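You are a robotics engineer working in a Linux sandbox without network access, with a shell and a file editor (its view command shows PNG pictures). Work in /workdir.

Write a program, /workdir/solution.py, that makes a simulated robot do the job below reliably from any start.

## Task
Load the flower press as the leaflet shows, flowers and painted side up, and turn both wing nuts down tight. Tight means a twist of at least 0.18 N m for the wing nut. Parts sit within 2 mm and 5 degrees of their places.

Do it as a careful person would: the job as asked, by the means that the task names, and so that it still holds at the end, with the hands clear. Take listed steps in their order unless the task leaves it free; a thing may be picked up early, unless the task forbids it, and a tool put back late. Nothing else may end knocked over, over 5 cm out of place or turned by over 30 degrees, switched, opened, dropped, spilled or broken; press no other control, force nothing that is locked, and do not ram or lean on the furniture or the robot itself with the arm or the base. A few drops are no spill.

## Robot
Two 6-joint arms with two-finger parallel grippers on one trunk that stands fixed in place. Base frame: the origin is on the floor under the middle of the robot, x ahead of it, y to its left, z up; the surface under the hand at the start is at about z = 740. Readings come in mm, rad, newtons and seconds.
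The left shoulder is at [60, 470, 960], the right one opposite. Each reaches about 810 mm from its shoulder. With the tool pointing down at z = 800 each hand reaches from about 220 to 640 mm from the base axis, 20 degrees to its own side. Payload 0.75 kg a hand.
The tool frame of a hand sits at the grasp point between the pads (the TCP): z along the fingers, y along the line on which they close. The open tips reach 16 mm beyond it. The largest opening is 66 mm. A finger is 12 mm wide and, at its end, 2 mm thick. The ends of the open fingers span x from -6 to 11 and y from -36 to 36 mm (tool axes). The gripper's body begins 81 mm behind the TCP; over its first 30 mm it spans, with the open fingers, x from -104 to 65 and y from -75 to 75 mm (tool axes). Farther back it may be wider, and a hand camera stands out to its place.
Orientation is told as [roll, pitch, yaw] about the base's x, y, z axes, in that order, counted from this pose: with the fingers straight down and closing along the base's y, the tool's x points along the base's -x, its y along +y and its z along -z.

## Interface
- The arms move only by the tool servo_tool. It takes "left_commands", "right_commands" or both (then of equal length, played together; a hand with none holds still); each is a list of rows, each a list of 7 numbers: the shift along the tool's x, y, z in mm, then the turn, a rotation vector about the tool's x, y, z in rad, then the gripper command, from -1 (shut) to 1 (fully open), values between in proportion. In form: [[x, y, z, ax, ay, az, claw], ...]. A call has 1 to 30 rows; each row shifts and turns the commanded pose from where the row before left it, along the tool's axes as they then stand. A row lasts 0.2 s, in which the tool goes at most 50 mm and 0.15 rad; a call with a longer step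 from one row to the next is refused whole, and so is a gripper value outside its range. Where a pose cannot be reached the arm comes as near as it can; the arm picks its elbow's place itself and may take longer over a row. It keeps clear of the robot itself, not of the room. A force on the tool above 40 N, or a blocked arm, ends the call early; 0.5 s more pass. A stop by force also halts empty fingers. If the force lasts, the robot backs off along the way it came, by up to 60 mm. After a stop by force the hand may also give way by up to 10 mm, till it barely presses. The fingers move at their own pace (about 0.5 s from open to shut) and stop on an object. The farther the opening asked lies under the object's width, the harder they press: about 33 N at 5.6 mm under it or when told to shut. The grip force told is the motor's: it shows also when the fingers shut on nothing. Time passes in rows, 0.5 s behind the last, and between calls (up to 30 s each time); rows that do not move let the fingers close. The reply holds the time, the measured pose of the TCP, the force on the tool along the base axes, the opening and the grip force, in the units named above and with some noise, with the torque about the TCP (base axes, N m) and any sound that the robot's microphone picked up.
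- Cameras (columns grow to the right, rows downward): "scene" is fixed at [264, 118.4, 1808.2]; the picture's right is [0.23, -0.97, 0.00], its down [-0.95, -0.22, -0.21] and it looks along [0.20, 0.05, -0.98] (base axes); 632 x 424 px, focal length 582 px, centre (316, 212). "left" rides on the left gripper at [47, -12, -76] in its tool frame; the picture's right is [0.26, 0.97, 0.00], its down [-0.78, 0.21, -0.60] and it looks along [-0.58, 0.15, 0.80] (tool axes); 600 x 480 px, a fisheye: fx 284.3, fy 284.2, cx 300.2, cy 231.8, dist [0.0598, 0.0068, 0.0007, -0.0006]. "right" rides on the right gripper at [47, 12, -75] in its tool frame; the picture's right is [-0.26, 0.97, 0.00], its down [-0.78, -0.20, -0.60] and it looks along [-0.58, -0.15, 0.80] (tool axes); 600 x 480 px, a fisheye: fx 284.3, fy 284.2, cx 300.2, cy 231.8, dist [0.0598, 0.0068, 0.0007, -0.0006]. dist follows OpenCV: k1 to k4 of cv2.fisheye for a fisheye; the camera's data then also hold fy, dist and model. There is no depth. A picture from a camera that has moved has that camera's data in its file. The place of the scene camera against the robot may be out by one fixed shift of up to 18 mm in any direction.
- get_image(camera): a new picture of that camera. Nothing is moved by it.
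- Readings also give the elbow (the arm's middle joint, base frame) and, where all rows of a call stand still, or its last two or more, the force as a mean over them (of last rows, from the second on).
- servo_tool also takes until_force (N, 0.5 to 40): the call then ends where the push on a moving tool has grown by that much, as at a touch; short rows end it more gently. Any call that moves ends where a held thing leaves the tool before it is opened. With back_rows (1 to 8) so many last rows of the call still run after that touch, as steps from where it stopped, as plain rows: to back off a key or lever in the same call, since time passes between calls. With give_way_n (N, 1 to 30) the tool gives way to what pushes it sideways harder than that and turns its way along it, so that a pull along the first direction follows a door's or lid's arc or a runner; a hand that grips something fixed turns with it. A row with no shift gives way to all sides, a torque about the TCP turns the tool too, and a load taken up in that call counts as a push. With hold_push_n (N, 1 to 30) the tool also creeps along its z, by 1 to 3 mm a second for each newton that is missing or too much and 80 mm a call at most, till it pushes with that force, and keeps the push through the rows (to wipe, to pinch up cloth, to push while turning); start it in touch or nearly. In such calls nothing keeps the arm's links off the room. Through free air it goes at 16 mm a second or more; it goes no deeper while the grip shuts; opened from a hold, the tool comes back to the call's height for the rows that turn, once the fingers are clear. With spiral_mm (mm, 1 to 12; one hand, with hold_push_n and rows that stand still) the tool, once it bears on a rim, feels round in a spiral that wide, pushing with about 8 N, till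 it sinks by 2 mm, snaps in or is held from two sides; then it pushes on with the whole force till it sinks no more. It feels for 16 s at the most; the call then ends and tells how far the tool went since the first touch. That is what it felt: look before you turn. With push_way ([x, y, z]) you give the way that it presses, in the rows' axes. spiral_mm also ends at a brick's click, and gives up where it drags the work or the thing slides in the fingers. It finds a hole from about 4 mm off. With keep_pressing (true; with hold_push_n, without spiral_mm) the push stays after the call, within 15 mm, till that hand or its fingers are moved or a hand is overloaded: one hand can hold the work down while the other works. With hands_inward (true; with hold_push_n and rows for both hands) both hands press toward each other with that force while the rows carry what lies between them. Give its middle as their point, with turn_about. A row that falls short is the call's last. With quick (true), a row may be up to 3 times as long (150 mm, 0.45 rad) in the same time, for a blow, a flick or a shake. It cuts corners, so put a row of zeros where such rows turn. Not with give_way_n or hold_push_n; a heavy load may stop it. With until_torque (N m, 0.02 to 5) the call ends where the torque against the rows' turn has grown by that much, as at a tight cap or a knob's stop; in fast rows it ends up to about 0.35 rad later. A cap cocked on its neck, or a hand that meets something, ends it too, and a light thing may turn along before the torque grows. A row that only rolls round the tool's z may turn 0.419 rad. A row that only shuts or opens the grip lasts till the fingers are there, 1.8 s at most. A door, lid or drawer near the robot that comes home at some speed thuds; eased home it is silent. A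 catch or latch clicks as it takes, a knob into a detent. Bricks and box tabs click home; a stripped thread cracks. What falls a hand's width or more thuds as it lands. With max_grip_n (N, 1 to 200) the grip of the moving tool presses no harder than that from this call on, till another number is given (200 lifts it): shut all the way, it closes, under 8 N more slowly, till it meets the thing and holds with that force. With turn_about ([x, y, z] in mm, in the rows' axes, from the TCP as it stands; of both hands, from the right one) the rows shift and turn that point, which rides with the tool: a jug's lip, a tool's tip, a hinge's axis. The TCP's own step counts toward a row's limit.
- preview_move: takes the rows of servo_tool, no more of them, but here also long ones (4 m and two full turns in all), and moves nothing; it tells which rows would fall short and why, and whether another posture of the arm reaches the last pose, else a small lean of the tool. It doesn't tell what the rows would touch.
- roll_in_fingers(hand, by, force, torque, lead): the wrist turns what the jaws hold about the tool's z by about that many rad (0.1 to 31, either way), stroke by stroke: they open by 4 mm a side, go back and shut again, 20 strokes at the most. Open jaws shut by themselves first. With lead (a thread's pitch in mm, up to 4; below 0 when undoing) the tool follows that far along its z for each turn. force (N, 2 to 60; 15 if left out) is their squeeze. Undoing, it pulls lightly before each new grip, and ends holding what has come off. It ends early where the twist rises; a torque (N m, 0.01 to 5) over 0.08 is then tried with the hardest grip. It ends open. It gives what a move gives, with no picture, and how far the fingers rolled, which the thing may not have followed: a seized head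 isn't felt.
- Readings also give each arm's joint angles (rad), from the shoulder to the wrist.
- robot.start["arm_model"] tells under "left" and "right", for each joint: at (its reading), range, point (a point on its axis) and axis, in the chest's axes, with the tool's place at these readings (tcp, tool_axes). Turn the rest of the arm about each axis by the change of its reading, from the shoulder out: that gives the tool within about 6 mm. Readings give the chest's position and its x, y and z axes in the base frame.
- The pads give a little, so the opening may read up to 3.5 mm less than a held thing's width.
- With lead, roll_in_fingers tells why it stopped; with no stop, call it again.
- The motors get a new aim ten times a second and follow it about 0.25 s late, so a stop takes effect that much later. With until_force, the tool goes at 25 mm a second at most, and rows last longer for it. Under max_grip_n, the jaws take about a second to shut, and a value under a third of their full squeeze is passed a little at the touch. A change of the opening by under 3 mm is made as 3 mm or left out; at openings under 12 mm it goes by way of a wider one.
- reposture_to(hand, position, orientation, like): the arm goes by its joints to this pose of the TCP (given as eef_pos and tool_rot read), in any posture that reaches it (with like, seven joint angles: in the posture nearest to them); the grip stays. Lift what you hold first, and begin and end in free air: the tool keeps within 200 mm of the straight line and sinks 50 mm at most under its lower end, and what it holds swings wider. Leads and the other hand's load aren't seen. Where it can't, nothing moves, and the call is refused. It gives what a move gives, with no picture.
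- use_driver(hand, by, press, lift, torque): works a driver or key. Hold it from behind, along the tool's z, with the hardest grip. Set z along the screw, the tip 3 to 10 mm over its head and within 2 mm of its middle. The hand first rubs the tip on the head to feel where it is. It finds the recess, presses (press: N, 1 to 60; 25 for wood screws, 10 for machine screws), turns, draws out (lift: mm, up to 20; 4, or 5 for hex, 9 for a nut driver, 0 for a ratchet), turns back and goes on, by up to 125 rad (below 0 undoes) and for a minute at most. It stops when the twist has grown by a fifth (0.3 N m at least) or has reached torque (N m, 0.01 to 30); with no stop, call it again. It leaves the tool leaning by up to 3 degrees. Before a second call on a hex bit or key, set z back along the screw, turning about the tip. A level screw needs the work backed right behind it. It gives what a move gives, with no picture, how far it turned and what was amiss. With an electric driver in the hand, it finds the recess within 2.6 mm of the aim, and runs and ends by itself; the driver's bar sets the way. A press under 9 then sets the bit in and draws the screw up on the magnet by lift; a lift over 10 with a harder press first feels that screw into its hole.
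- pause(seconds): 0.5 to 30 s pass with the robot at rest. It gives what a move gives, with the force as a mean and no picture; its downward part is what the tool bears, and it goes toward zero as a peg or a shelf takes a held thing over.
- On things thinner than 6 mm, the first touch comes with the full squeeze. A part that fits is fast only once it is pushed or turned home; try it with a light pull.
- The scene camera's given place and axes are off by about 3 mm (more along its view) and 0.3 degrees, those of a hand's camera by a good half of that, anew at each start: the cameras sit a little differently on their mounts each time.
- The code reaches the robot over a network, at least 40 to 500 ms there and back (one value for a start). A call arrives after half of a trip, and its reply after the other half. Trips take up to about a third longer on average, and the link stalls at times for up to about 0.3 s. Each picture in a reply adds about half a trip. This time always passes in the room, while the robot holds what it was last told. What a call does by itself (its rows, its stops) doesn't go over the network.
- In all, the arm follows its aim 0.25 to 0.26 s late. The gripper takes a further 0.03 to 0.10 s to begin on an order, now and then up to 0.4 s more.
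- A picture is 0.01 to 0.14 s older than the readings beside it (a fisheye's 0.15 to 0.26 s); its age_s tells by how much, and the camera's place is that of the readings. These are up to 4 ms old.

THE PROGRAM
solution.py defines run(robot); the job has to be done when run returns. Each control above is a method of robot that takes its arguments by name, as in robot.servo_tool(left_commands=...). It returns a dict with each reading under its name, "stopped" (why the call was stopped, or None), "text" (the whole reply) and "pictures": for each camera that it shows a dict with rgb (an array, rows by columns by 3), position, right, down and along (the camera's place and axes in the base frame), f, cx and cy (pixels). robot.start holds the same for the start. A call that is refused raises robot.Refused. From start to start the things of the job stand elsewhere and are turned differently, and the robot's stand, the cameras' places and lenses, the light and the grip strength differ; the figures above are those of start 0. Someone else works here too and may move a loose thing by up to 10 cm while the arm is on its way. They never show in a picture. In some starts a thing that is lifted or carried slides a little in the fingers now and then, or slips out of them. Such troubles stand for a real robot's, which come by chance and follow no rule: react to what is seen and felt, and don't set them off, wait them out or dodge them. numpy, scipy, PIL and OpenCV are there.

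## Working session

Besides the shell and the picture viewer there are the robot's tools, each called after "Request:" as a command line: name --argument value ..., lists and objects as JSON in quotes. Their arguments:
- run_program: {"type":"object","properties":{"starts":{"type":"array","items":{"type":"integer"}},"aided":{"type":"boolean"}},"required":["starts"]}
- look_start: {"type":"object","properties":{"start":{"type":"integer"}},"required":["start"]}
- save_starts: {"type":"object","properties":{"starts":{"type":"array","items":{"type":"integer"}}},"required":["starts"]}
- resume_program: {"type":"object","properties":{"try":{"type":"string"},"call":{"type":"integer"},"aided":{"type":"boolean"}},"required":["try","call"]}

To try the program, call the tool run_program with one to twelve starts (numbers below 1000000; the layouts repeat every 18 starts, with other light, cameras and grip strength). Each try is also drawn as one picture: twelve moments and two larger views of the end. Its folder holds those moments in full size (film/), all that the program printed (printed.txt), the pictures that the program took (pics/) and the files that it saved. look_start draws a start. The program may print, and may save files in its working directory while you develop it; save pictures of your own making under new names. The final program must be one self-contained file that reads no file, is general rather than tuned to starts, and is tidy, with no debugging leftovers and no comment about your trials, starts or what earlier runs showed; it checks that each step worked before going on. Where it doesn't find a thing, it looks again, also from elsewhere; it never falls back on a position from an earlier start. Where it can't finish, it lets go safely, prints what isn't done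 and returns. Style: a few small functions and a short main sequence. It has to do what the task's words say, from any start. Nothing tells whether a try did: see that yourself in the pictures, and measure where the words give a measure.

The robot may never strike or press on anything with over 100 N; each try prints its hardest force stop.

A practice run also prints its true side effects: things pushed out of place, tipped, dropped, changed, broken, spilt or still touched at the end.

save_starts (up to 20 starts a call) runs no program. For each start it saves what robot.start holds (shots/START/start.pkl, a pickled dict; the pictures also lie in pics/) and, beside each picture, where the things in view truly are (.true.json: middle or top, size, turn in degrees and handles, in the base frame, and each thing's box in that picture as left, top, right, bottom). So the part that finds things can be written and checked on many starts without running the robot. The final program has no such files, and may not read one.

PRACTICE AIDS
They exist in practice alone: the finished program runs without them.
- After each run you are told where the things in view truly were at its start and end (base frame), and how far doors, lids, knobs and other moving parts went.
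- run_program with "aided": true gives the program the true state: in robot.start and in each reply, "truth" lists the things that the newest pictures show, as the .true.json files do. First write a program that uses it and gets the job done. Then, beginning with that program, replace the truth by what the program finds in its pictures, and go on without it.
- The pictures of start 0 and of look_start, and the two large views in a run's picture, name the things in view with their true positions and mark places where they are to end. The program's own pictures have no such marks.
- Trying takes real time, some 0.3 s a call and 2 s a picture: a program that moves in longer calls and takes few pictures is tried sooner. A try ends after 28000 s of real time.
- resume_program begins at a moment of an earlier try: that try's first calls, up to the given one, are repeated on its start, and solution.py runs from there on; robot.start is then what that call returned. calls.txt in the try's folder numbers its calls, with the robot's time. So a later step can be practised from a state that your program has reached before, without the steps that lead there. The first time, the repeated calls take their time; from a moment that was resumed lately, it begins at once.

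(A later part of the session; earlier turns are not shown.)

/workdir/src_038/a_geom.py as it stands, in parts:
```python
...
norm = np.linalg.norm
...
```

```bash
cd /workdir && cmp solution.py clean_038.py && echo same && wc -l solution.py && ls runs | tail -15 && ls runs/038_start311 | head -30
```

```text
same
1618 solution.py
037_start212
037_start213
037_start214
038_start300
038_start301
038_start302
038_start303
038_start304
038_start305
038_start306
038_start307
038_start308
038_start309
038_start310
038_start311
calls.txt
film
film.png
pics
printed.txt
solution.py
```

View /workdir/runs/038_start311/film.png

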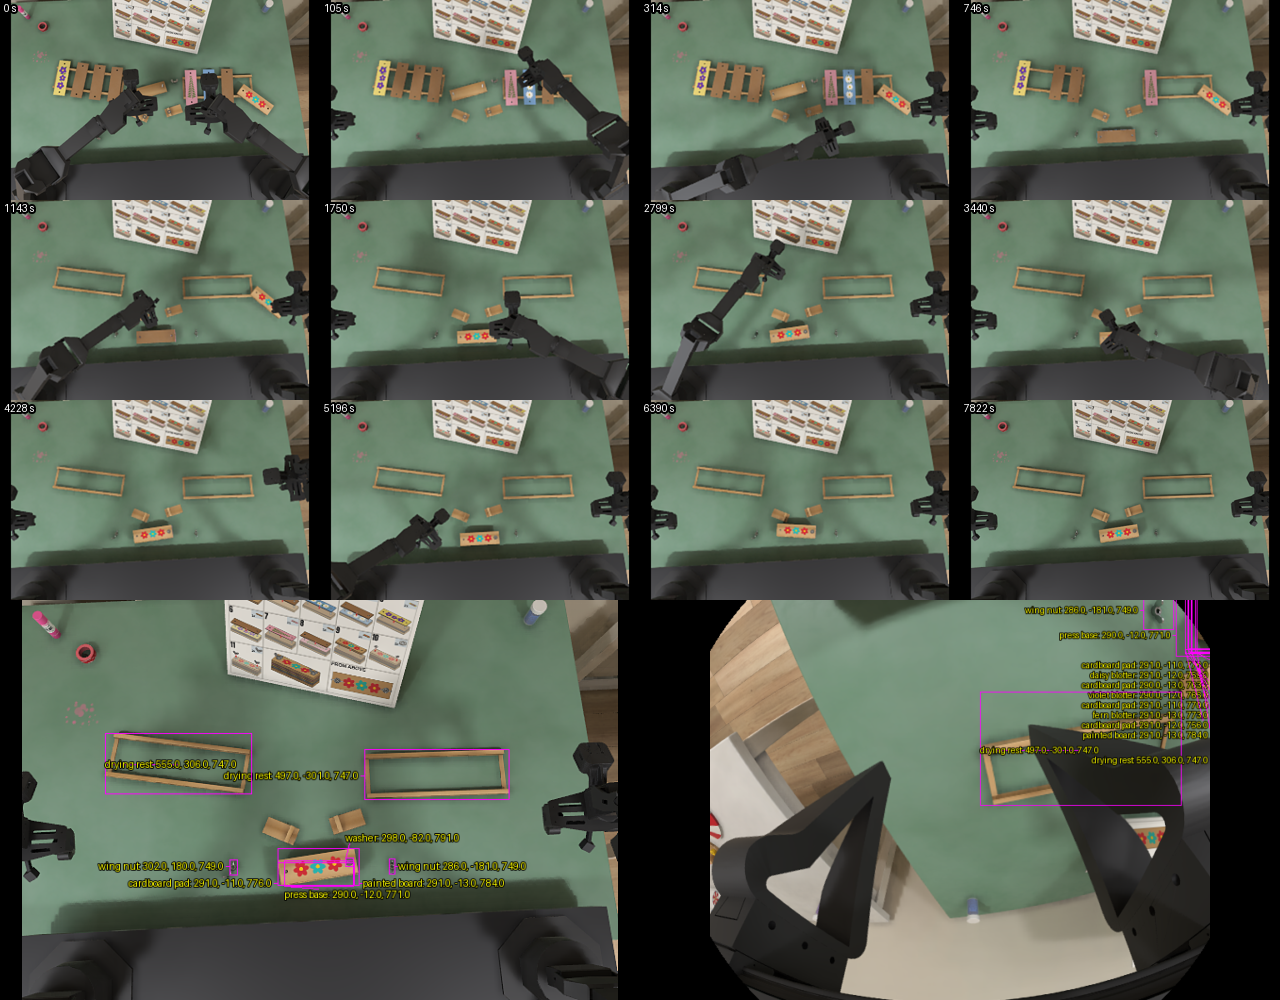

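View /workdir/runs/038_start302/film.png

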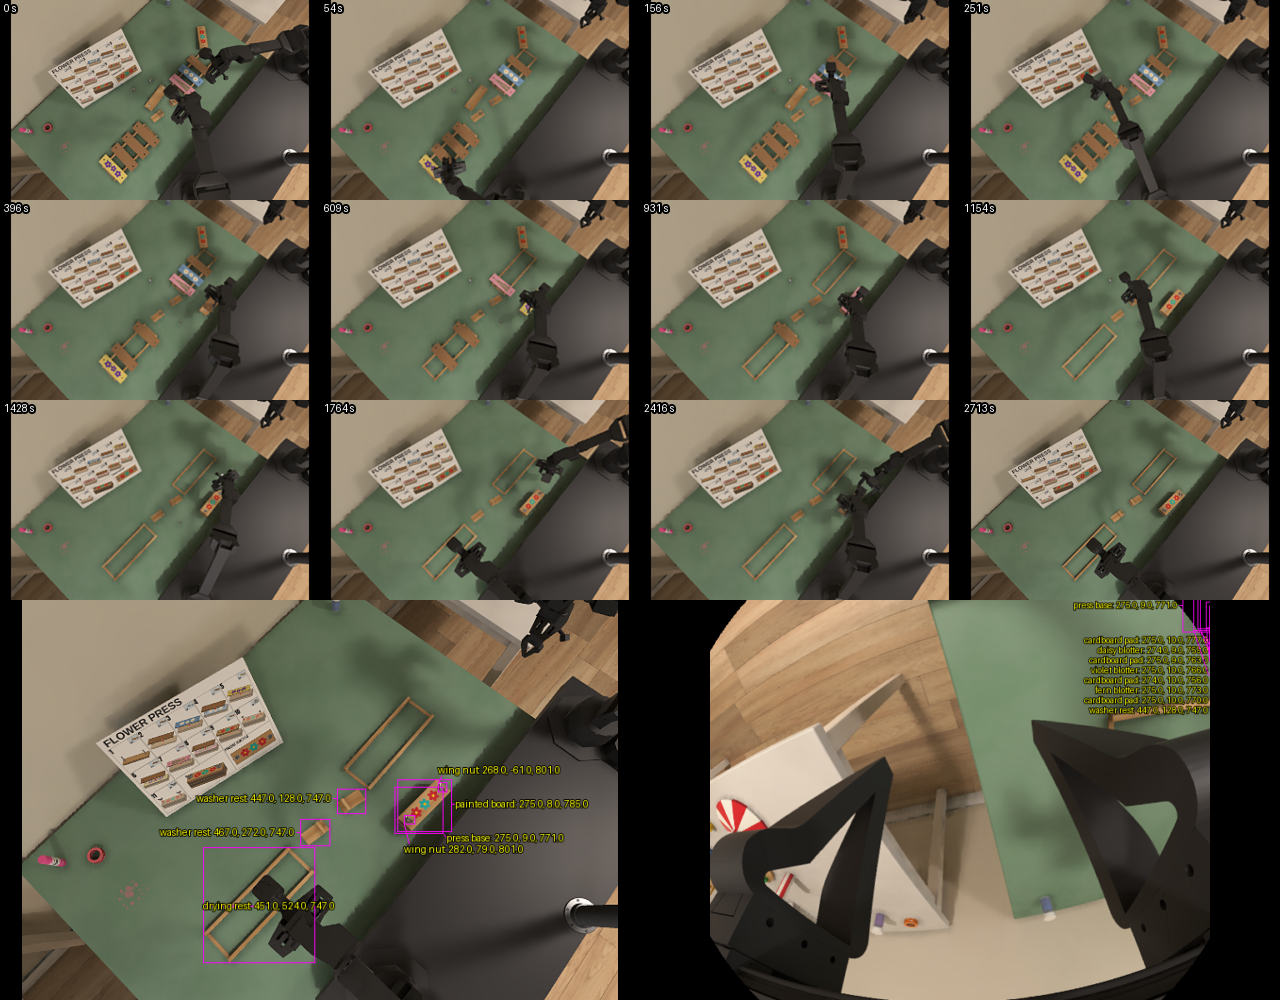

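```bash
cd /workdir && for i in 300 301 302 303 304 305 306 307 308 309 310 311; do echo "== $i"; cat runs/038_start$i/printed.txt; done
```

```text
== 300
447 s: lay on the pad
510 s: lay on the daisy
585 s: lay on the pad
648 s: lay on the violet
718 s: lay on the pad
792 s: lay on the fern
850 s: lay on the pad
921 s: lay on the board
1008 s: put on a washer
1069 s: put on a washer
1111 s: start a wing nut
1203 s: start a wing nut
1269 s: turn a wing nut down
1762 s: turn a wing nut down
2274 s: tighten a wing nut
2440 s: tighten a wing nut
The press is loaded and both wing nuts are tight.
== 301
425 s: lay on the pad
488 s: lay on the daisy
546 s: lay on the pad
612 s: lay on the violet
680 s: lay on the pad
750 s: lay on the fern
816 s: lay on the pad
886 s: trouble: the pad did not go onto the press
1082 s: lay on the pad
1159 s: lay on the board
1231 s: put on a washer
1285 s: put on a washer
1334 s: start a wing nut
1425 s: start a wing nut
1508 s: turn a wing nut down
2035 s: turn a wing nut down
2476 s: tighten a wing nut
The press is loaded and both wing nuts are tight.
== 302
352 s: lay on the pad
411 s: lay on the daisy
475 s: lay on the pad
540 s: lay on the violet
609 s: lay on the pad
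677 s: lay on the fern
711 s: trouble: the arm was stopped on its way
870 s: lay on the fern
941 s: lay on the pad
1014 s: lay on the board
1085 s: put on a washer
1148 s: put on a washer
1200 s: start a wing nut
1230 s: trouble: the fingers missed the nut
1365 s: start a wing nut
1460 s: trouble: the fingers missed the nut
1596 s: start a wing nut
1739 s: start a wing nut
1814 s: turn a wing nut down
2260 s: turn a wing nut down
The press is loaded and both wing nuts are tight.
== 303
318 s: trouble: the nut did not come up
517 s: lay on the pad
588 s: lay on the daisy
656 s: lay on the pad
710 s: lay on the violet
780 s: lay on the pad
829 s: lay on the fern
901 s: lay on the pad
969 s: lay on the board
1040 s: put on a washer
1098 s: put on a washer
1139 s: start a wing nut
1209 s: start a wing nut
1289 s: turn a wing nut down
1853 s: turn a wing nut down
2272 s: tighten a wing nut
The press is loaded and both wing nuts are tight.
== 304
466 s: lay on the pad
533 s: lay on the daisy
604 s: lay on the pad
673 s: lay on the violet
744 s: lay on the pad
831 s: lay on the fern
895 s: lay on the pad
980 s: lay on the board
1055 s: put on a washer
1114 s: put on a washer
1172 s: start a wing nut
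1251 s: start a wing nut
1333 s: turn a wing nut down
1735 s: turn a wing nut down
The press is loaded and both wing nuts are tight.
== 305
376 s: lay on the pad
447 s: lay on the daisy
509 s: lay on the pad
582 s: lay on the violet
644 s: lay on the pad
707 s: lay on the fern
774 s: lay on the pad
836 s: lay on the board
919 s: put on a washer
984 s: put on a washer
1031 s: start a wing nut
1236 s: start a wing nut
1246 s: trouble: the nut is not where it was
1435 s: start a wing nut
1505 s: turn a wing nut down
1934 s: turn a wing nut down
The press is loaded and both wing nuts are tight.
== 306
411 s: lay on the pad
471 s: lay on the daisy
538 s: lay on the pad
606 s: lay on the violet
654 s: lay on the pad
728 s: lay on the fern
788 s: lay on the pad
847 s: lay on the board
907 s: put on a washer
961 s: put on a washer
1006 s: start a wing nut
1069 s: start a wing nut
1133 s: turn a wing nut down
1488 s: turn a wing nut down
1881 s: tighten a wing nut
The press is loaded and both wing nuts are tight.
== 307
252 s: trouble: the hand was stopped on its way to the nut
635 s: lay on the pad
719 s: lay on the daisy
781 s: lay on the pad
854 s: lay on the violet
913 s: lay on the pad
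974 s: lay on the fern
1046 s: lay on the pad
1112 s: lay on the board
1200 s: put on a washer
1256 s: put on a washer
1322 s: start a wing nut
1402 s: start a wing nut
1473 s: turn a wing nut down
1872 s: turn a wing nut down
The press is loaded and both wing nuts are tight.
== 308
489 s: lay on the pad
561 s: lay on the daisy
627 s: lay on the pad
679 s: lay on the violet
741 s: lay on the pad
801 s: lay on the fern
866 s: lay on the pad
938 s: lay on the board
1004 s: put on a washer
1056 s: put on a washer
1102 s: start a wing nut
1169 s: start a wing nut
1241 s: turn a wing nut down
1732 s: turn a wing nut down
2284 s: tighten a wing nut
2432 s: tighten a wing nut
The press is loaded and both wing nuts are tight.
== 309
459 s: lay on the pad
544 s: lay on the daisy
609 s: lay on the pad
662 s: lay on the violet
742 s: lay on the pad
814 s: lay on the fern
886 s: lay on the pad
959 s: lay on the board
1036 s: put on a washer
1084 s: put on a washer
1132 s: start a wing nut
1140 s: trouble: the nut is not where it was
1387 s: start a wing nut
1478 s: start a wing nut
1617 s: turn a wing nut down
2446 s: turn a wing nut down
2921 s: tighten a wing nut
The press is loaded and both wing nuts are tight.
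== 310
484 s: lay on the pad
563 s: lay on the daisy
620 s: lay on the pad
684 s: lay on the violet
746 s: lay on the pad
804 s: lay on the fern
864 s: lay on the pad
942 s: lay on the board
1019 s: put on a washer
1073 s: put on a washer
1117 s: start a wing nut
1196 s: start a wing nut
1274 s: turn a wing nut down
1700 s: turn a wing nut down
2200 s: tighten a wing nut
The press is loaded and both wing nuts are tight.
== 311
515 s: lay on the pad
605 s: lay on the daisy
670 s: lay on the pad
738 s: lay on the violet
812 s: lay on the pad
868 s: lay on the fern
942 s: lay on the pad
1007 s: lay on the board
1037 s: trouble: the board is not where it was
1233 s: lay on the board
1305 s: put on a washer
1353 s: put on a washer
1406 s: trouble: the washer is not in the fingers
2353 s: put on a washer
2384 s: trouble: found no way to take a washer
3212 s: put on a washer
3249 s: trouble: found no way to take a washer
4140 s: put on a washer
4182 s: trouble: found no way to take a washer
5025 s: put on a washer
5055 s: trouble: found no way to take a washer
5817 s: put on a washer
5852 s: trouble: found no way to take a washer
6812 s: put on a washer
6850 s: trouble: found no way to take a washer
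7785 s: put on a washer
7814 s: trouble: found no way to take a washer
Not done: put on a washer; start a wing nut; start a wing nut; turn a wing nut down; turn a wing nut down; tighten a wing nut; tighten a wing nut.
```

```bash
cd /workdir && ls runs/038_start311/pics | wc -l && ls runs/038_start311/pics | tail -12 && cat "runs/038_start311/pics/$(ls runs/038_start311/pics | grep json | tail -1)" && wc -l runs/038_start311/calls.txt && awk '{print}' runs/038_start311/calls.txt | cut -c1-150 | grep -nE " 1(39[0-9]|40[0-9])(\.[0-9]+)? ?s" | head -40
```

```text
1676
978_right.json
978_right.png
980_right.json
980_right.png
984_right.json
984_right.png
990_left.json
990_left.png
994_left.json
994_left.png
999_right.json
999_right.png
{"position": [212.3, -39.9, 965.1], "right": [0.3671, 0.9296, 0.0325], "down": [0.7349, -0.3112, 0.6026], "along": [0.5703, -0.1974, -0.7974], "f": 284.3, "cx": 300.2, "cy": 231.8, "fy": 284.2, "dist": [0.0598, 0.0068, 0.0007, -0.0006], "model": "fisheye", "age_s": 0.214}3241 runs/038_start311/calls.txt
632:632 1391.9 s servo_tool
633:633 1393.7 s servo_tool
634:634 1395.4 s servo_tool
635:635 1397.2 s servo_tool
636:636 1399.0 s servo_tool
637:637 1402.3 s servo_tool
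638:638 1402.6 s get_image
639:639 1406.1 s servo_tool
640:640 1406.4 s get_image
641:641 1408.3 s servo_tool
```

```bash
cd /workdir && ls src && wc -l src/* && grep -n "#" solution.py | head -150
```

```text
a0_const.py
a_geom.py
c_see.py
d_find.py
e_arm.py
f_survey.py
g_plan.py
h_skills.py
i_steps.py
j_main.py
   55 src/a0_const.py
   85 src/a_geom.py
  208 src/c_see.py
  204 src/d_find.py
  190 src/e_arm.py
  244 src/f_survey.py
  184 src/g_plan.py
  248 src/h_skills.py
  185 src/i_steps.py
   54 src/j_main.py
 1657 total
19:# ---------------------------------------------------------------- geometry
88:# ---------------------------------------------------------------- the robot's measures
92:UPPER, BEND, FORE, HAND = 305.82, 0.19547, 300., 199.75  # the links, and the crook of the upper one
94:         for side, s in (("left", -1), ("right", 1))}  # the cameras on the hands
95:BAND = np.array([3, 18, 6, 3.2, 4.5, 3.9]) * 1e-3  # how far friction keeps each joint behind its aim
97:ERRORS = np.array([.02, .015, .015, .04, .03, .05] + [1.5] * 3 + [.004] * 3 + [2.5] * 3 + [.012] * 2)  # units of Arm.adjust
98:DIP = np.eye(6)[1]  # lowers the hand by the shoulder alone
99:TRUNK = 201.  # the robot's body reaches up to this x
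101:# Points in the tool's frame: where things are pinched, a finger's corners, the hand's corners and its underside.
111:# ---------------------------------------------------------------- the parts' measures
113:TABLE, CLEAR = 740., 850.  # the table's height, and one above all that stands on it
114:LAYERS = ("pad", "daisy", "pad", "violet", "pad", "fern", "pad", "board")  # as the leaflet shows, from the base up
115:THICKNESS = {"pad": 4, "daisy": 3, "violet": 3, "fern": 3, "board": 12, "base": 14}  # these plates are all 170 x 54
117:BOLTS, BOLT_LENGTH = (-70, 70), 48  # a bolt goes by its place along the base
122:# How parts lie: the tops of the plates and of the washers on their rests, and the poses of small parts over their ground.
129:METAL = (.27, .14)  # the tint of steel
130:CONTRAST = np.array([(200, -200, 0), (65, 65, -130), (25, 25, 25)], np.float32)  # at an edge, colour counts more than brightness
131:LOOSE = (20, 20, 20, .2, .2, .2)  # how far a fit may shift and turn a pose
134:# The share of its outline that has to match for a part to count as seen, and the same for a wing nut on a bolt.
138:FORCE = {"pad": 10, "daisy": 8, "violet": 8, "fern": 8, "board": 25, "base": 200, "washer": 200, "nut": 25}  # of the grip, N
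139:TIGHT = .65  # N m as read: the 0.18 asked for, and well over the wrist's friction on top
140:STROKES = 12  # half turns that take a wing nut down
143:# ---------------------------------------------------------------- pictures
351:# ---------------------------------------------------------------- finding things
551:# ---------------------------------------------------------------- the arms
737:# ---------------------------------------------------------------- the survey
806:# Poses of the left hand from which it looks over its half of the table: x, y, and yaw and tilt in degrees.
976:# ---------------------------------------------------------------- planning
1093:                if thing.kind == "washer":  # it goes on best with the fingers closing across the arm's plane
1159:# ---------------------------------------------------------------- handling things
1336:    seen = thing.kind == "washer" and in_hand(arm)  # lower down, the bolt behind it blurs its outline
1394:# ---------------------------------------------------------------- the steps of the job
1573:# ---------------------------------------------------------------- the main sequence
1613:        for _ in range(24):  # a step may have to be done again
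```

```bash
cd /workdir && cat > /tmp/look311.py <<'EOF'
import json, glob, numpy as np, cv2, os
P=np.array([290,190,746.])
out=[]
for f in glob.glob('runs/038_start311/pics/*.json'):
    n=int(os.path.basename(f).split('_')[0])
    if n<641: continue
    c=json.load(open(f))
    if 'dist' not in c: continue
    d=P-np.array(c['position']); v=np.array([d@c['right'],d@c['down'],d@c['along']])
    if v[2]<=0: continue
    th=np.arctan2(np.hypot(v[0],v[1]),v[2]); k=c['dist']
    r=th*(1+k[0]*th**2+k[1]*th**4)
    u=c['cx']+c['f']*r*v[0]/np.hypot(v[0],v[1]); w=c['cy']+c['f']*r*v[1]/np.hypot(v[0],v[1])
    if 80<u<520 and 60<w<300: out.append((np.linalg.norm(d),n,f,u,w))
out.sort()
tiles=[]
for d,n,f,u,w in out[:60:5]:
    im=cv2.imread(f.replace('.json','.png'))
    t=cv2.getRectSubPix(im,(140,110),(u,w)); t=cv2.resize(t,(420,330),interpolation=cv2.INTER_CUBIC)
    cv2.putText(t,f"{n} d={d:.0f}",(4,16),0,.5,(0,255,255),1); tiles.append(t)
while len(tiles)%3: tiles.append(tiles[0]*0)
cv2.imwrite('/tmp/w311.png',np.vstack([np.hstack(tiles[i:i+3]) for i in range(0,len(tiles),3)]))
fs=sorted([f for f in glob.glob('runs/038_start311/pics/*.png') if 620<=int(os.path.basename(f).split('_')[0])<=641],key=lambda f:int(os.path.basename(f).split('_')[0]))
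print(fs)
tiles=[]
for f in fs[-6:]:
    t=cv2.imread(f); cv2.putText(t,os.path.basename(f),(4,16),0,.5,(0,255,255),1); tiles.append(t)
while len(tiles)%3: tiles.append(tiles[0]*0)
cv2.imwrite('/tmp/w311b.png',np.vstack([np.hstack(tiles[i:i+3]) for i in range(0,len(tiles),3)]))
EOF
python /tmp/look311.py; sed -n 612,645p runs/038_start311/calls.txt
```

```text
['runs/038_start311/pics/620_right.png', 'runs/038_start311/pics/622_right.png', 'runs/038_start311/pics/628_right.png', 'runs/038_start311/pics/632_right.png', 'runs/038_start311/pics/639_right.png', 'runs/038_start311/pics/641_right.png']
612 1352.6 s servo_tool
613 1352.8 s get_image
614 1355.0 s servo_tool
615 1360.0 s servo_tool
616 1361.6 s servo_tool
617 1366.8 s servo_tool
618 1368.8 s servo_tool
619 1369.1 s get_image
620 1371.7 s servo_tool
621 1371.9 s get_image
622 1374.3 s servo_tool
623 1376.0 s servo_tool
624 1378.2 s servo_tool
625 1380.3 s servo_tool
626 1380.5 s get_image
627 1383.1 s servo_tool
628 1387.0 s servo_tool
629 1387.3 s get_image
630 1387.8 s get_image
631 1389.8 s servo_tool
632 1391.9 s servo_tool
633 1393.7 s servo_tool
634 1395.4 s servo_tool
635 1397.2 s servo_tool
636 1399.0 s servo_tool
637 1402.3 s servo_tool
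638 1402.6 s get_image
639 1406.1 s servo_tool
640 1406.4 s get_image
641 1408.3 s servo_tool
642 1410.5 s servo_tool
643 1412.2 s servo_tool
644 1415.5 s servo_tool
645 1415.8 s get_image
```

```bash
cd /workdir && sed -n 1,142p solution.py
```

```text
"""Loads the flower press and turns both wing nuts down tight.

The hand cameras find the parts by fitting their outlines to the pictures, and calibrate the soft arms on them. The base is
brought to where both hands reach it, the parts are threaded on its bolts, and one hand holds the press while the other
turns each wing nut. Lengths are in mm and angles in rad; a pose is a 4 x 4 matrix. The main sequence is at the end.
"""
from collections import Counter
from contextlib import suppress
from itertools import product

import cv2
import numpy as np
from scipy.spatial.transform import Rotation

inv = np.linalg.inv
norm = np.linalg.norm


# ---------------------------------------------------------------- geometry

def frame(R=np.eye(3), p=(0, 0, 0)):
    M = np.eye(4)
    M[:3, :3], M[:3, 3] = R, p
    return M


def shift(x=0, y=0, z=0):
    return frame(p=(x, y, z))


def turn(axis, angle):
    c, s = np.cos(angle), np.sin(angle)
    i, j = {"x": (1, 2), "y": (2, 0), "z": (0, 1)}[axis]
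    M = np.eye(4)
    M[i, i], M[i, j], M[j, i], M[j, j] = c, -s, s, c
    return M


def twist(v):
    """The pose that a shift and a rotation vector give; untwist is the reverse."""
    return frame(cv2.Rodrigues(np.array(v[3:], float))[0], v[:3])


def untwist(M):
    R = M[:3, :3]
    sine = np.array([R[2, 1] - R[1, 2], R[0, 2] - R[2, 0], R[1, 0] - R[0, 1]]) / 2
    return np.concatenate([M[:3, 3], sine * np.arctan2(norm(sine), (np.trace(R) - 1) / 2) / (norm(sine) + 1e-18)])


def place(M, points):
    return np.asarray(points, float) @ M[:3, :3].T + M[:3, 3]


def flat(x, y, z, yaw):
    return shift(x, y, z) @ turn("z", yaw)


def heading(M):
    return np.arctan2(M[1, 0], M[0, 0])


def box(half_x, half_y):
    return np.array([(1., 1), (-1, 1), (-1, -1), (1, -1)]) * (half_x, half_y)


def block(half_x, half_y, low, high):
    return np.array([(*corner, z) for corner in box(half_x, half_y) for z in (low, high)])


def forward(side, q):
    """Pose of the TCP for the six joint angles."""
    return (shift(*SHOULDER[side]) @ turn("z", q[0]) @ turn("y", q[1] + BEND) @ shift(z=UPPER)
            @ turn("y", q[2] - BEND) @ shift(z=FORE) @ turn("z", q[3]) @ turn("y", q[4])
            @ turn("z", q[5]) @ shift(z=HAND))


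def inverse(side, M):
    """Joint angles for a pose of the TCP; a pose out of reach gives a straight elbow."""
    w = M[:3, 3] - HAND * M[:3, 2] - SHOULDER[side]
    elbow = np.arccos(np.clip((w @ w - UPPER ** 2 - FORE ** 2) / (2 * UPPER * FORE), -1, 1))
    waist = np.arctan2(w[1], w[0])
    lean = np.arctan2(norm(w[:2]), w[2]) - np.arctan2(FORE * np.sin(elbow), UPPER + FORE * np.cos(elbow))
    W = (turn("z", waist) @ turn("y", lean + elbow)).T @ M
    return np.array([waist, lean - BEND, elbow + BEND, np.arctan2(W[1, 2], W[0, 2]),
                     np.arccos(np.clip(W[2, 2], -1, 1)), np.arctan2(W[2, 1], -W[2, 0])])


# ---------------------------------------------------------------- the robot's measures

DOWN = turn("y", np.pi)
SHOULDER = {"left": np.array([60., 470, 960]), "right": np.array([60., -470, 960])}
UPPER, BEND, FORE, HAND = 305.82, 0.19547, 300., 199.75  # the links, and the crook of the upper one
MOUNT = {side: frame(Rotation.from_euler("xyz", (-36.65, 0, 90 + 14.83 * s), degrees=True).as_matrix(), (47.1, 12.55 * s, -75.75))
         for side, s in (("left", -1), ("right", 1))}  # the cameras on the hands
BAND = np.array([3, 18, 6, 3.2, 4.5, 3.9]) * 1e-3  # how far friction keeps each joint behind its aim
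SOFTNESS = np.array([0, 1, .36, 1.12, .49, 1])
ERRORS = np.array([.02, .015, .015, .04, .03, .05] + [1.5] * 3 + [.004] * 3 + [2.5] * 3 + [.012] * 2)  # units of Arm.adjust
DIP = np.eye(6)[1]  # lowers the hand by the shoulder alone
TRUNK = 201.  # the robot's body reaches up to this x

# Points in the tool's frame: where things are pinched, a finger's corners, the hand's corners and its underside.
PINCH = np.array([2.5, 0, 11])
FINGER = np.array([(7., 0, 16), (-2, 0, 16), (7, 4, 15), (-17, 0, -54), (20, 0, -60), (30, 28, -59), (-36, 41, -81)])
SHELL = np.array([(x * a, y * b, z) for x, y, z in ((14, 62, -60), (25, 25, -162)) for a in (1, -1) for b in (1, -1)]
                 + [(-94, 0, -149), (56, 0, -80)])
BODY = np.array([(x, y, z) for xs, half, z in
                 (((-22, 0, 22), 78, -70), ((40, 58), 22, -68), ((66,), 22, -80), ((-104, -90, -75, -60), 35, -86))
                 for x in xs for y in np.linspace(-half, half, half // 7 + 1)])


# ---------------------------------------------------------------- the parts' measures

TABLE, CLEAR = 740., 850.  # the table's height, and one above all that stands on it
LAYERS = ("pad", "daisy", "pad", "violet", "pad", "fern", "pad", "board")  # as the leaflet shows, from the base up
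THICKNESS = {"pad": 4, "daisy": 3, "violet": 3, "fern": 3, "board": 12, "base": 14}  # these plates are all 170 x 54
STACK = sum(THICKNESS[kind] for kind in LAYERS)
BOLTS, BOLT_LENGTH = (-70, 70), 48  # a bolt goes by its place along the base
WING = np.array([(5.7, 1.4), (11.3, 3.4), (17, 10.3), (16.3, 17.2), (11.6, 17.8), (8.9, 16.3), (5.3, 8.6)])
BOUNDS = {kind: block(87, 29, -thickness, 0) for kind, thickness in THICKNESS.items()}
BOUNDS.update(base=block(89, 31, -14, BOLT_LENGTH), washer=block(9, 9, -2, 0), nut=block(9, 19, -2, 19))

# How parts lie: the tops of the plates and of the washers on their rests, and the poses of small parts over their ground.
RESTING = {"pad": TABLE + 18, "daisy": TABLE + 17, "violet": TABLE + 17, "fern": TABLE + 17, "base": TABLE + 14}
RIDGE = TABLE + 16
STANCES = {"nut": [shift(z=z) @ turn("y", pitch) @ turn("z", roll) @ shift(z=-9) for z, pitch, roll in
                   ((9, 0, 0), (7, 1.57, 0), (7, 1.57, .34), (7, 1.57, -.34), (5.6, 2.08, 0))],
           "washer": [shift(z=z) @ turn("y", pitch) for z, pitch in ((2, 0), (6, 0), (16, 0), (4, .25), (10, .6), (12, .95))]}

METAL = (.27, .14)  # the tint of steel
CONTRAST = np.array([(200, -200, 0), (65, 65, -130), (25, 25, 25)], np.float32)  # at an edge, colour counts more than brightness
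LOOSE = (20, 20, 20, .2, .2, .2)  # how far a fit may shift and turn a pose
SMALL_SLACK = {"nut": (3, 3, 1, .02, .02, .1), "washer": (3, 3, 1, .05, .05, .01)}

# The share of its outline that has to match for a part to count as seen, and the same for a wing nut on a bolt.
FAIR = {"pad": .6, "daisy": .6, "violet": .6, "fern": .6, "board": .6, "base": .45, "washer": .4, "nut": .4}
SHOWN = .45

FORCE = {"pad": 10, "daisy": 8, "violet": 8, "fern": 8, "board": 25, "base": 200, "washer": 200, "nut": 25}  # of the grip, N
TIGHT = .65  # N m as read: the 0.18 asked for, and well over the wrist's friction on top
STROKES = 12  # half turns that take a wing nut down
```

```bash
cd /workdir && sed -n 1394,1618p solution.py
```

```text
# ---------------------------------------------------------------- the steps of the job

def stand_nuts(job):
    """Stands the wing nuts that can be reached on their hubs, out of the press's way; a far one is first drawn nearer."""
    for nut in [nut for nut in job.all("nut") for _ in range(4)]:
        if nut.pose[2, 2] < .7 or Thing("base", job.site).covers(nut.pose[:3, 3], 15):
            chosen = (plan(job, [nut], lambda nut: nut_places(job, nut, True, job.arms))
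                      or plan(job, [nut], lambda nut: nut_places(job, nut, False, job.arms)))
            if chosen:
                move_nut(job, *chosen)


def clear_site(job):
    """Chooses where the press is to be loaded, and gets the wing nuts ready beside it."""
    job.site = must(next(iter(work_places(job, [*job.all("nut"), job.press])), None), "the base to a bare place")[1]
    stand_nuts(job)


def bring_base(job):
    """Carries the base by a bolt, in two goes if need be, to where both hands reach it well, and calibrates both arms on it."""
    base, places = job.press, work_places(job, [job.press])
    for _ in range(2):
        goals = [(cost + (1 - flip * pose[:3, 0] @ base.pose[:3, 0]) / 2, pose @ turn("z", np.arccos(flip)))
                 for cost, pose in places for flip in (1, -1)]
        arm, _, grasp, goal = must(plan(job, [base], lambda base: goals), "the base")
        carry(job, arm, base, grasp, goal)
        measure_press(job, look_at(job, arm, goal[:3, 3], 130))
        job.site = standing(goal)
        if any(np.allclose(pose, job.site) for cost, pose in places if cost < places[0][0] + .6):
            break
    for arm in sorted(job.arms, key=lambda other: other is not arm):
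        arm.sightings = [sighting for sighting in arm.sightings if sighting[0] != "base"]
        study(arm, look_at(job, arm, base.pose[:3, 3], 130))
    calibrate(job.arms)


def slide_back(job):
    """Slides the press back to its place, if it has been dragged or moved to where a hand cannot work on it."""
    if norm((job.press.pose - job.site)[:2, 3]) > 25 or len(job.nuts) == 2 and not workable(job, shift(-1) @ job.press.pose):
        arm, press, grasp, goal = must(plan(job, [job.press], lambda press: [(0, job.site)]), "the press")
        take(job, arm, press, grasp)
        arm.settle(goal @ inv(arm.held), 2, straight=True, pace=.3)
        press.pose = standing(arm.pose() @ arm.held)
        release(arm)
        look_at_press(job, arm)


def recover(job):
    """Looks over the table anew. The press gets another place if it may hide a part or keep the fingers from one."""
    take_stock(job)
    if job.mishaps > 2 or job.missing() or not all(plan(job, [thing], lambda thing: [(0, thing.pose)]) for thing in job.things):
        job.site = next((pose for _, pose in work_places(job, [job.press], 35)), job.site)


def add_layer(job, kind):
    """Lays a plate on the stack; of the pads first one that has strayed from its place, as it may lie on other parts."""
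    top = job.stack() + THICKNESS[kind] + (2 if kind == "board" else 5)
    goals = [(0, job.press.pose @ flat(0, 0, top, flip)) for flip in (0, np.pi)]
    strays = [plate for plate in job.all(kind) if all(norm((plate.pose - home)[:2, 3]) > 12 for home in job.homes)]
    arm, *chosen = must(plan(job, strays, lambda plate: goals) or plan(job, job.all(kind), lambda plate: goals), f"the {kind}")
    fit_on(job, arm, *chosen, BOLTS)
    slide_down(job, arm, top)
    job.layers.append(kind)
    job.press.stack = job.stack()
    measure_press(job, arm.look())


def add_washer(job, bolt):
    """Threads a washer on a bolt and sees that it lies flat on the board."""
    goals = [(0, job.press.pose @ flat(bolt, 0, STACK + 7, yaw)) for yaw in np.radians(np.arange(0, 360, 15))]
    arm, *chosen = must(plan(job, job.all("washer"), lambda washer: goals), "a washer")
    fit_on(job, arm, *chosen, [bolt])
    over = arm.pose()
    slide_down(job, arm, STACK + 4)
    for least in (.7, .65, .5):
        view = arm.look()
        if washer_on(view, seat(job, view, bolt))[1] > least:
            return job.washers.add(bolt)
        tamp(arm, over)
    raise Trouble("the washer does not lie around its bolt")


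def nut_to_bolt(job, bolt):
    """A plan to bring a standing wing nut to a bolt with the hand upright."""
    def holds(nut):
        return [Grasp((PINCH[0] * side, 0, 12), 33, 0, 90 + 90 * side) for side in (1, -1)]

    goals = [(0, job.press.pose @ flat(bolt, 0, BOLT_LENGTH, yaw)) for yaw in np.radians(np.arange(0, 360, 30))]
    return plan(job, [nut for nut in job.all("nut") if nut.pose[2, 2] > .7], lambda nut: goals, holds)


def start_nut(job, bolt):
    """Sets a wing nut on a bolt and turns it on, held by its wings' tips and pressed down."""
    stand_nuts(job)
    if not nut_to_bolt(job, bolt):
        nearer = plan(job, job.all("nut"), lambda nut: nut_places(job, nut, True, sides(job, bolt)[:1]))
        move_nut(job, *must(nearer, "a wing nut"))
    arm, nut, grasp, goal = must(nut_to_bolt(job, bolt), "a wing nut")
    fit_on(job, arm, nut, grasp, goal @ turn("z", arm.solve(goal @ grasp.pose)[5] + 2.4), [bolt])
    q = arm.joints()
    arm.roll(q + sag(q) + .025 * DIP, 2.5, .1)
    arm.send([arm.joints() + sag(arm.joints())] * 2)
    job.things.remove(nut)
    job.nuts.add(bolt)
    job.strokes[bolt] = 0
    release(arm)
    view = arm.look()
    if nut_on(view, seat(job, view, bolt))[1] < SHOWN:
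        raise Trouble("the wing nut is not on its bolt")
    look_at_press(job, arm)


def straddle(job, arm, bolt, nut):
    """Finds a wing nut near where it was and sets the open fingers on both sides of its hub; gives its pose."""
    view, height = arm.look(), max(STROKES - job.strokes[bolt], 0) / 2
    sights = (nut_on(view, shift(*nut[:2, 3], RESTING["base"] + STACK + 1), [z], 8) for z in (height, 0))
    nut = next((pose for pose, shown in sights if shown > SHOWN), None)
    if nut is None:
        raise Trouble("the wing nut does not show on its bolt")
    across = (hand(*nut[:2, 3], RESTING["base"] + STACK + 21 + max(height, 3), heading(nut) + quarter)
              for quarter in (-np.pi / 2, np.pi / 2))
    if arm.settle(min(across, key=lambda pose: abs(arm.solve(pose)[5] + 1.1)), 1.5, straight=True, pace=.6):
        raise Trouble("the hand was stopped on its way to the wing nut")
    return nut


def tighten(job, bolt):
    """Turns a wing nut down until it has stood fast twice, while the other hand keeps the press from turning along.

    A nut that went on turning against a load is only snug, as the stack is still giving way: it gets a second go after the other.
    """
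    arm, other = sides(job, bolt)
    steady(job, other)
    job.busy = [arm, other]
    over = place(job.press.pose, (bolt, 0, STACK + 52))
    arm.grip(48)
    travel(arm, hand(*over, bearing(arm, over) + 1.7))
    nut, again, strained, stops = seat(job, arm.look(), bolt), bolt in job.snug, 0, 0
    for _ in range(STROKES + 8):
        nut = straddle(job, arm, bolt, nut)
        job.strokes[bolt] += 1
        down = job.strokes[bolt] > STROKES - 3
        turned, fast = stroke(arm, .04 if down else .14)
        strained, stops = strained + turned, stops + fast
        if fast and down:
            job.snug.add(bolt)
            if stops >= 2:
                if again or strained < .6 and not job.mishaps:
                    job.tight.add(bolt)
                let_go(job)
                return look_at_press(job, arm)
        elif fast and stops >= 2:
            raise Trouble("the wing nut stuck before it was down")
    if bolt in job.snug:
        raise Trouble("the wing nut does not stay tight")
    take_nut_off(job, arm, bolt)


def take_nut_off(job, arm, bolt):
    """Puts a wing nut that turns without taking the thread back on the table."""
    let_go(job)
    view = arm.look()
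    job.things.append(Thing("nut", nut_on(view, seat(job, view, bolt))[0], ground=RESTING["base"] + STACK))
    job.nuts.remove(bolt)
    stand_nuts(job)


def let_go(job):
    """Puts back what a hand still holds, and lifts the hands clear."""
    for arm in job.busy:
        with suppress(Trouble):
            if arm.holds():
                set_down(arm, arm.load.pose)
        with suppress(Trouble):
            arm.grip(66 if arm.load else min(arm.read("width") + 12, 66))
            rise(arm)
        arm.load = None


# ---------------------------------------------------------------- the main sequence

def steps_left(job):
    """The leaflet's steps that are still to do, in their order: words, function and argument."""
    return ([(f"lay on the {kind}", add_layer, kind) for kind in LAYERS[len(job.layers):]]
            + [(words, step, bolt) for words, step, done in (("put on a washer", add_washer, job.washers),
                                                             ("start a wing nut", start_nut, job.nuts),
                                                             ("turn a wing nut down", tighten, job.snug),
                                                             ("tighten a wing nut", tighten, job.tight))
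               for bolt in BOLTS if bolt not in done])


def tell(job, words):
    print(f"{job.rig.reply['time']:.0f} s: {words}")


def next_step(job):
    for words, step, argument in steps_left(job)[:1]:
        tell(job, words)
        slide_back(job)
        step(job, argument)


def attempt(job, step):
    """Does a step; where it goes wrong, frees the hands, looks over the table anew and tries again."""
    for job.mishaps in range(8):
        try:
            if job.mishaps and step is not survey:
                recover(job)
            step(job)
            return True
        except (Trouble, ValueError, cv2.error) as why:
            tell(job, f"trouble: {why}")
            let_go(job)
    return False


def run(robot):
    job = Job(robot)
    if all(attempt(job, step) for step in (survey, clear_site, bring_base)):
        for _ in range(24):  # a step may have to be done again
            if not steps_left(job) or not attempt(job, next_step):
                break
    job.use(None)
    left = [words for words, _, _ in steps_left(job)]
    print("Not done: " + "; ".join(left) + "." if left else "The press is loaded and both wing nuts are tight.")
```

View /tmp/w311.png

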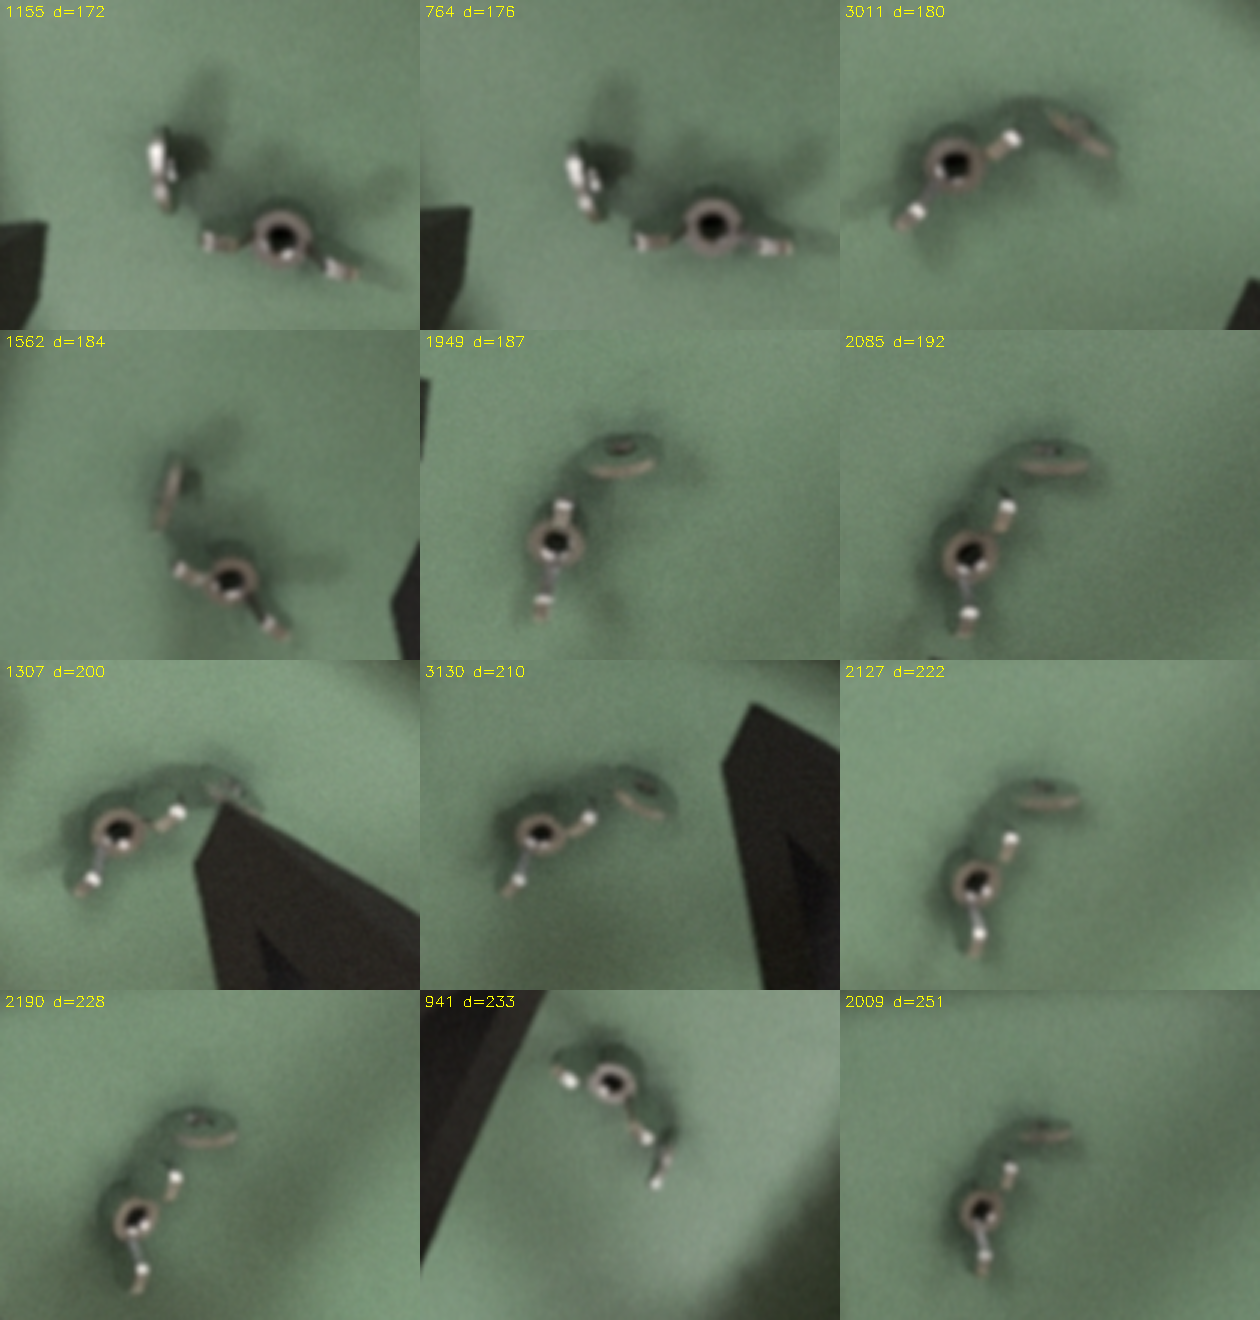

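View /tmp/w311b.png

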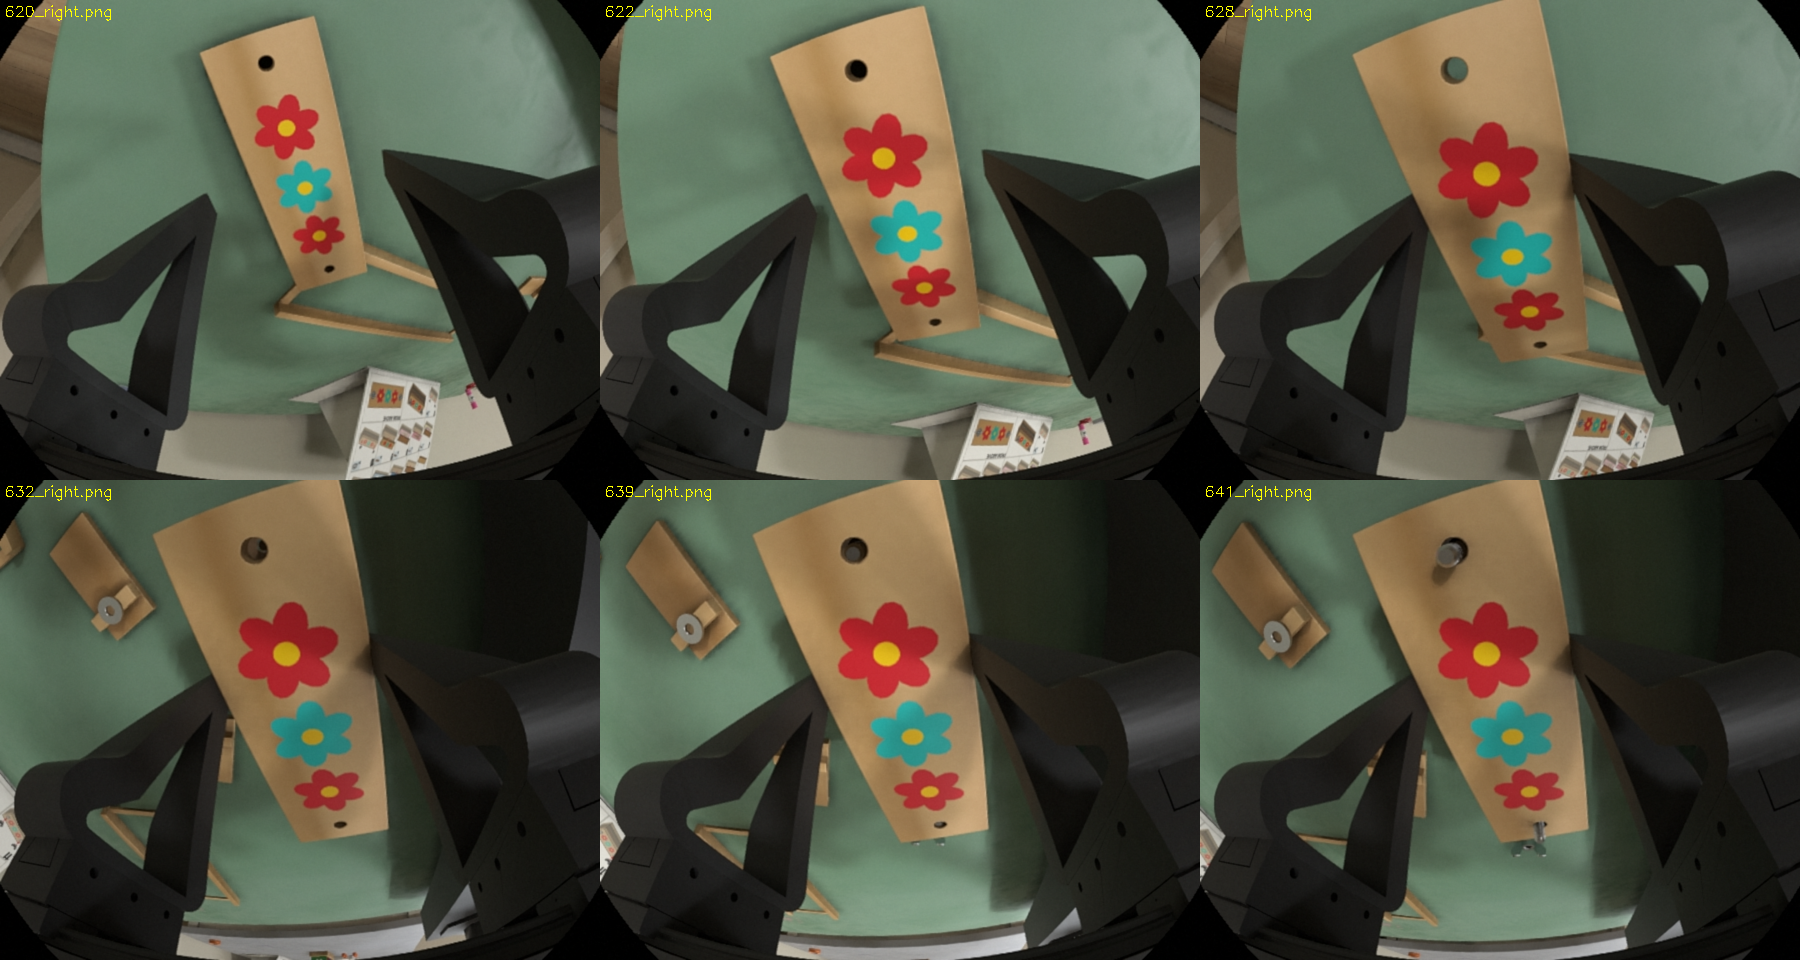

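```bash
cd /workdir && cat > /tmp/moment.py <<'EOF'
import glob, os, sys, numpy as np, cv2
def sheet(start,t,before=5,after=1):
    d=f'runs/038_start{start}'
    times=[float(l.split()[1]) for l in open(d+'/calls.txt') if 'get_image' in l]
    fs=sorted(glob.glob(d+'/pics/*.png'),key=lambda f:int(os.path.basename(f).split('_')[0]))
    fs=[f for f in fs if int(os.path.basename(f).split('_')[0])>0]
    print(start,len(times),len(fs))
    i=max(k for k,x in enumerate(times) if x<=t+.6)
    tiles=[]
    for k in range(i-before+1,i+after+1):
        im=cv2.resize(cv2.imread(fs[k]),(450,360)); cv2.putText(im,f"{start} {times[k]:.0f}s {os.path.basename(fs[k])}",(4,16),0,.55,(0,255,255),2); tiles.append(im)
    return np.hstack(tiles)
cv2.imwrite('/tmp/m1.png',np.vstack([sheet(311,1406.4,4,0),sheet(302,711,3,1),sheet(301,886,3,1),sheet(303,318,3,1)]))
cv2.imwrite('/tmp/m2.png',np.vstack([sheet(302,1230,3,1),sheet(302,1460,3,1),sheet(307,252,3,1)]))
EOF
python /tmp/moment.py; grep -E " (69[0-9]|70[0-9]|71[0-9])\.[0-9] s" runs/038_start302/calls.txt; ls runs/038_start302/film
```

```text
311 835 835
302 261 261
301 219 219
303 211 211
302 261 261
302 261 261
307 206 206
325 692.6 s servo_tool
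326 694.6 s servo_tool
327 694.8 s get_image
328 697.1 s servo_tool
329 697.3 s get_image
330 699.5 s servo_tool
331 701.3 s servo_tool
332 703.0 s servo_tool
333 706.0 s servo_tool
334 708.1 s servo_tool
335 708.3 s get_image
336 710.9 s servo_tool
337 713.1 s servo_tool
338 714.8 s servo_tool
00_0s.png
01_54s.png
02_156s.png
03_251s.png
04_396s.png
05_609s.png
06_931s.png
07_1154s.png
08_1428s.png
09_1764s.png
10_2416s.png
11_2713s.png
```

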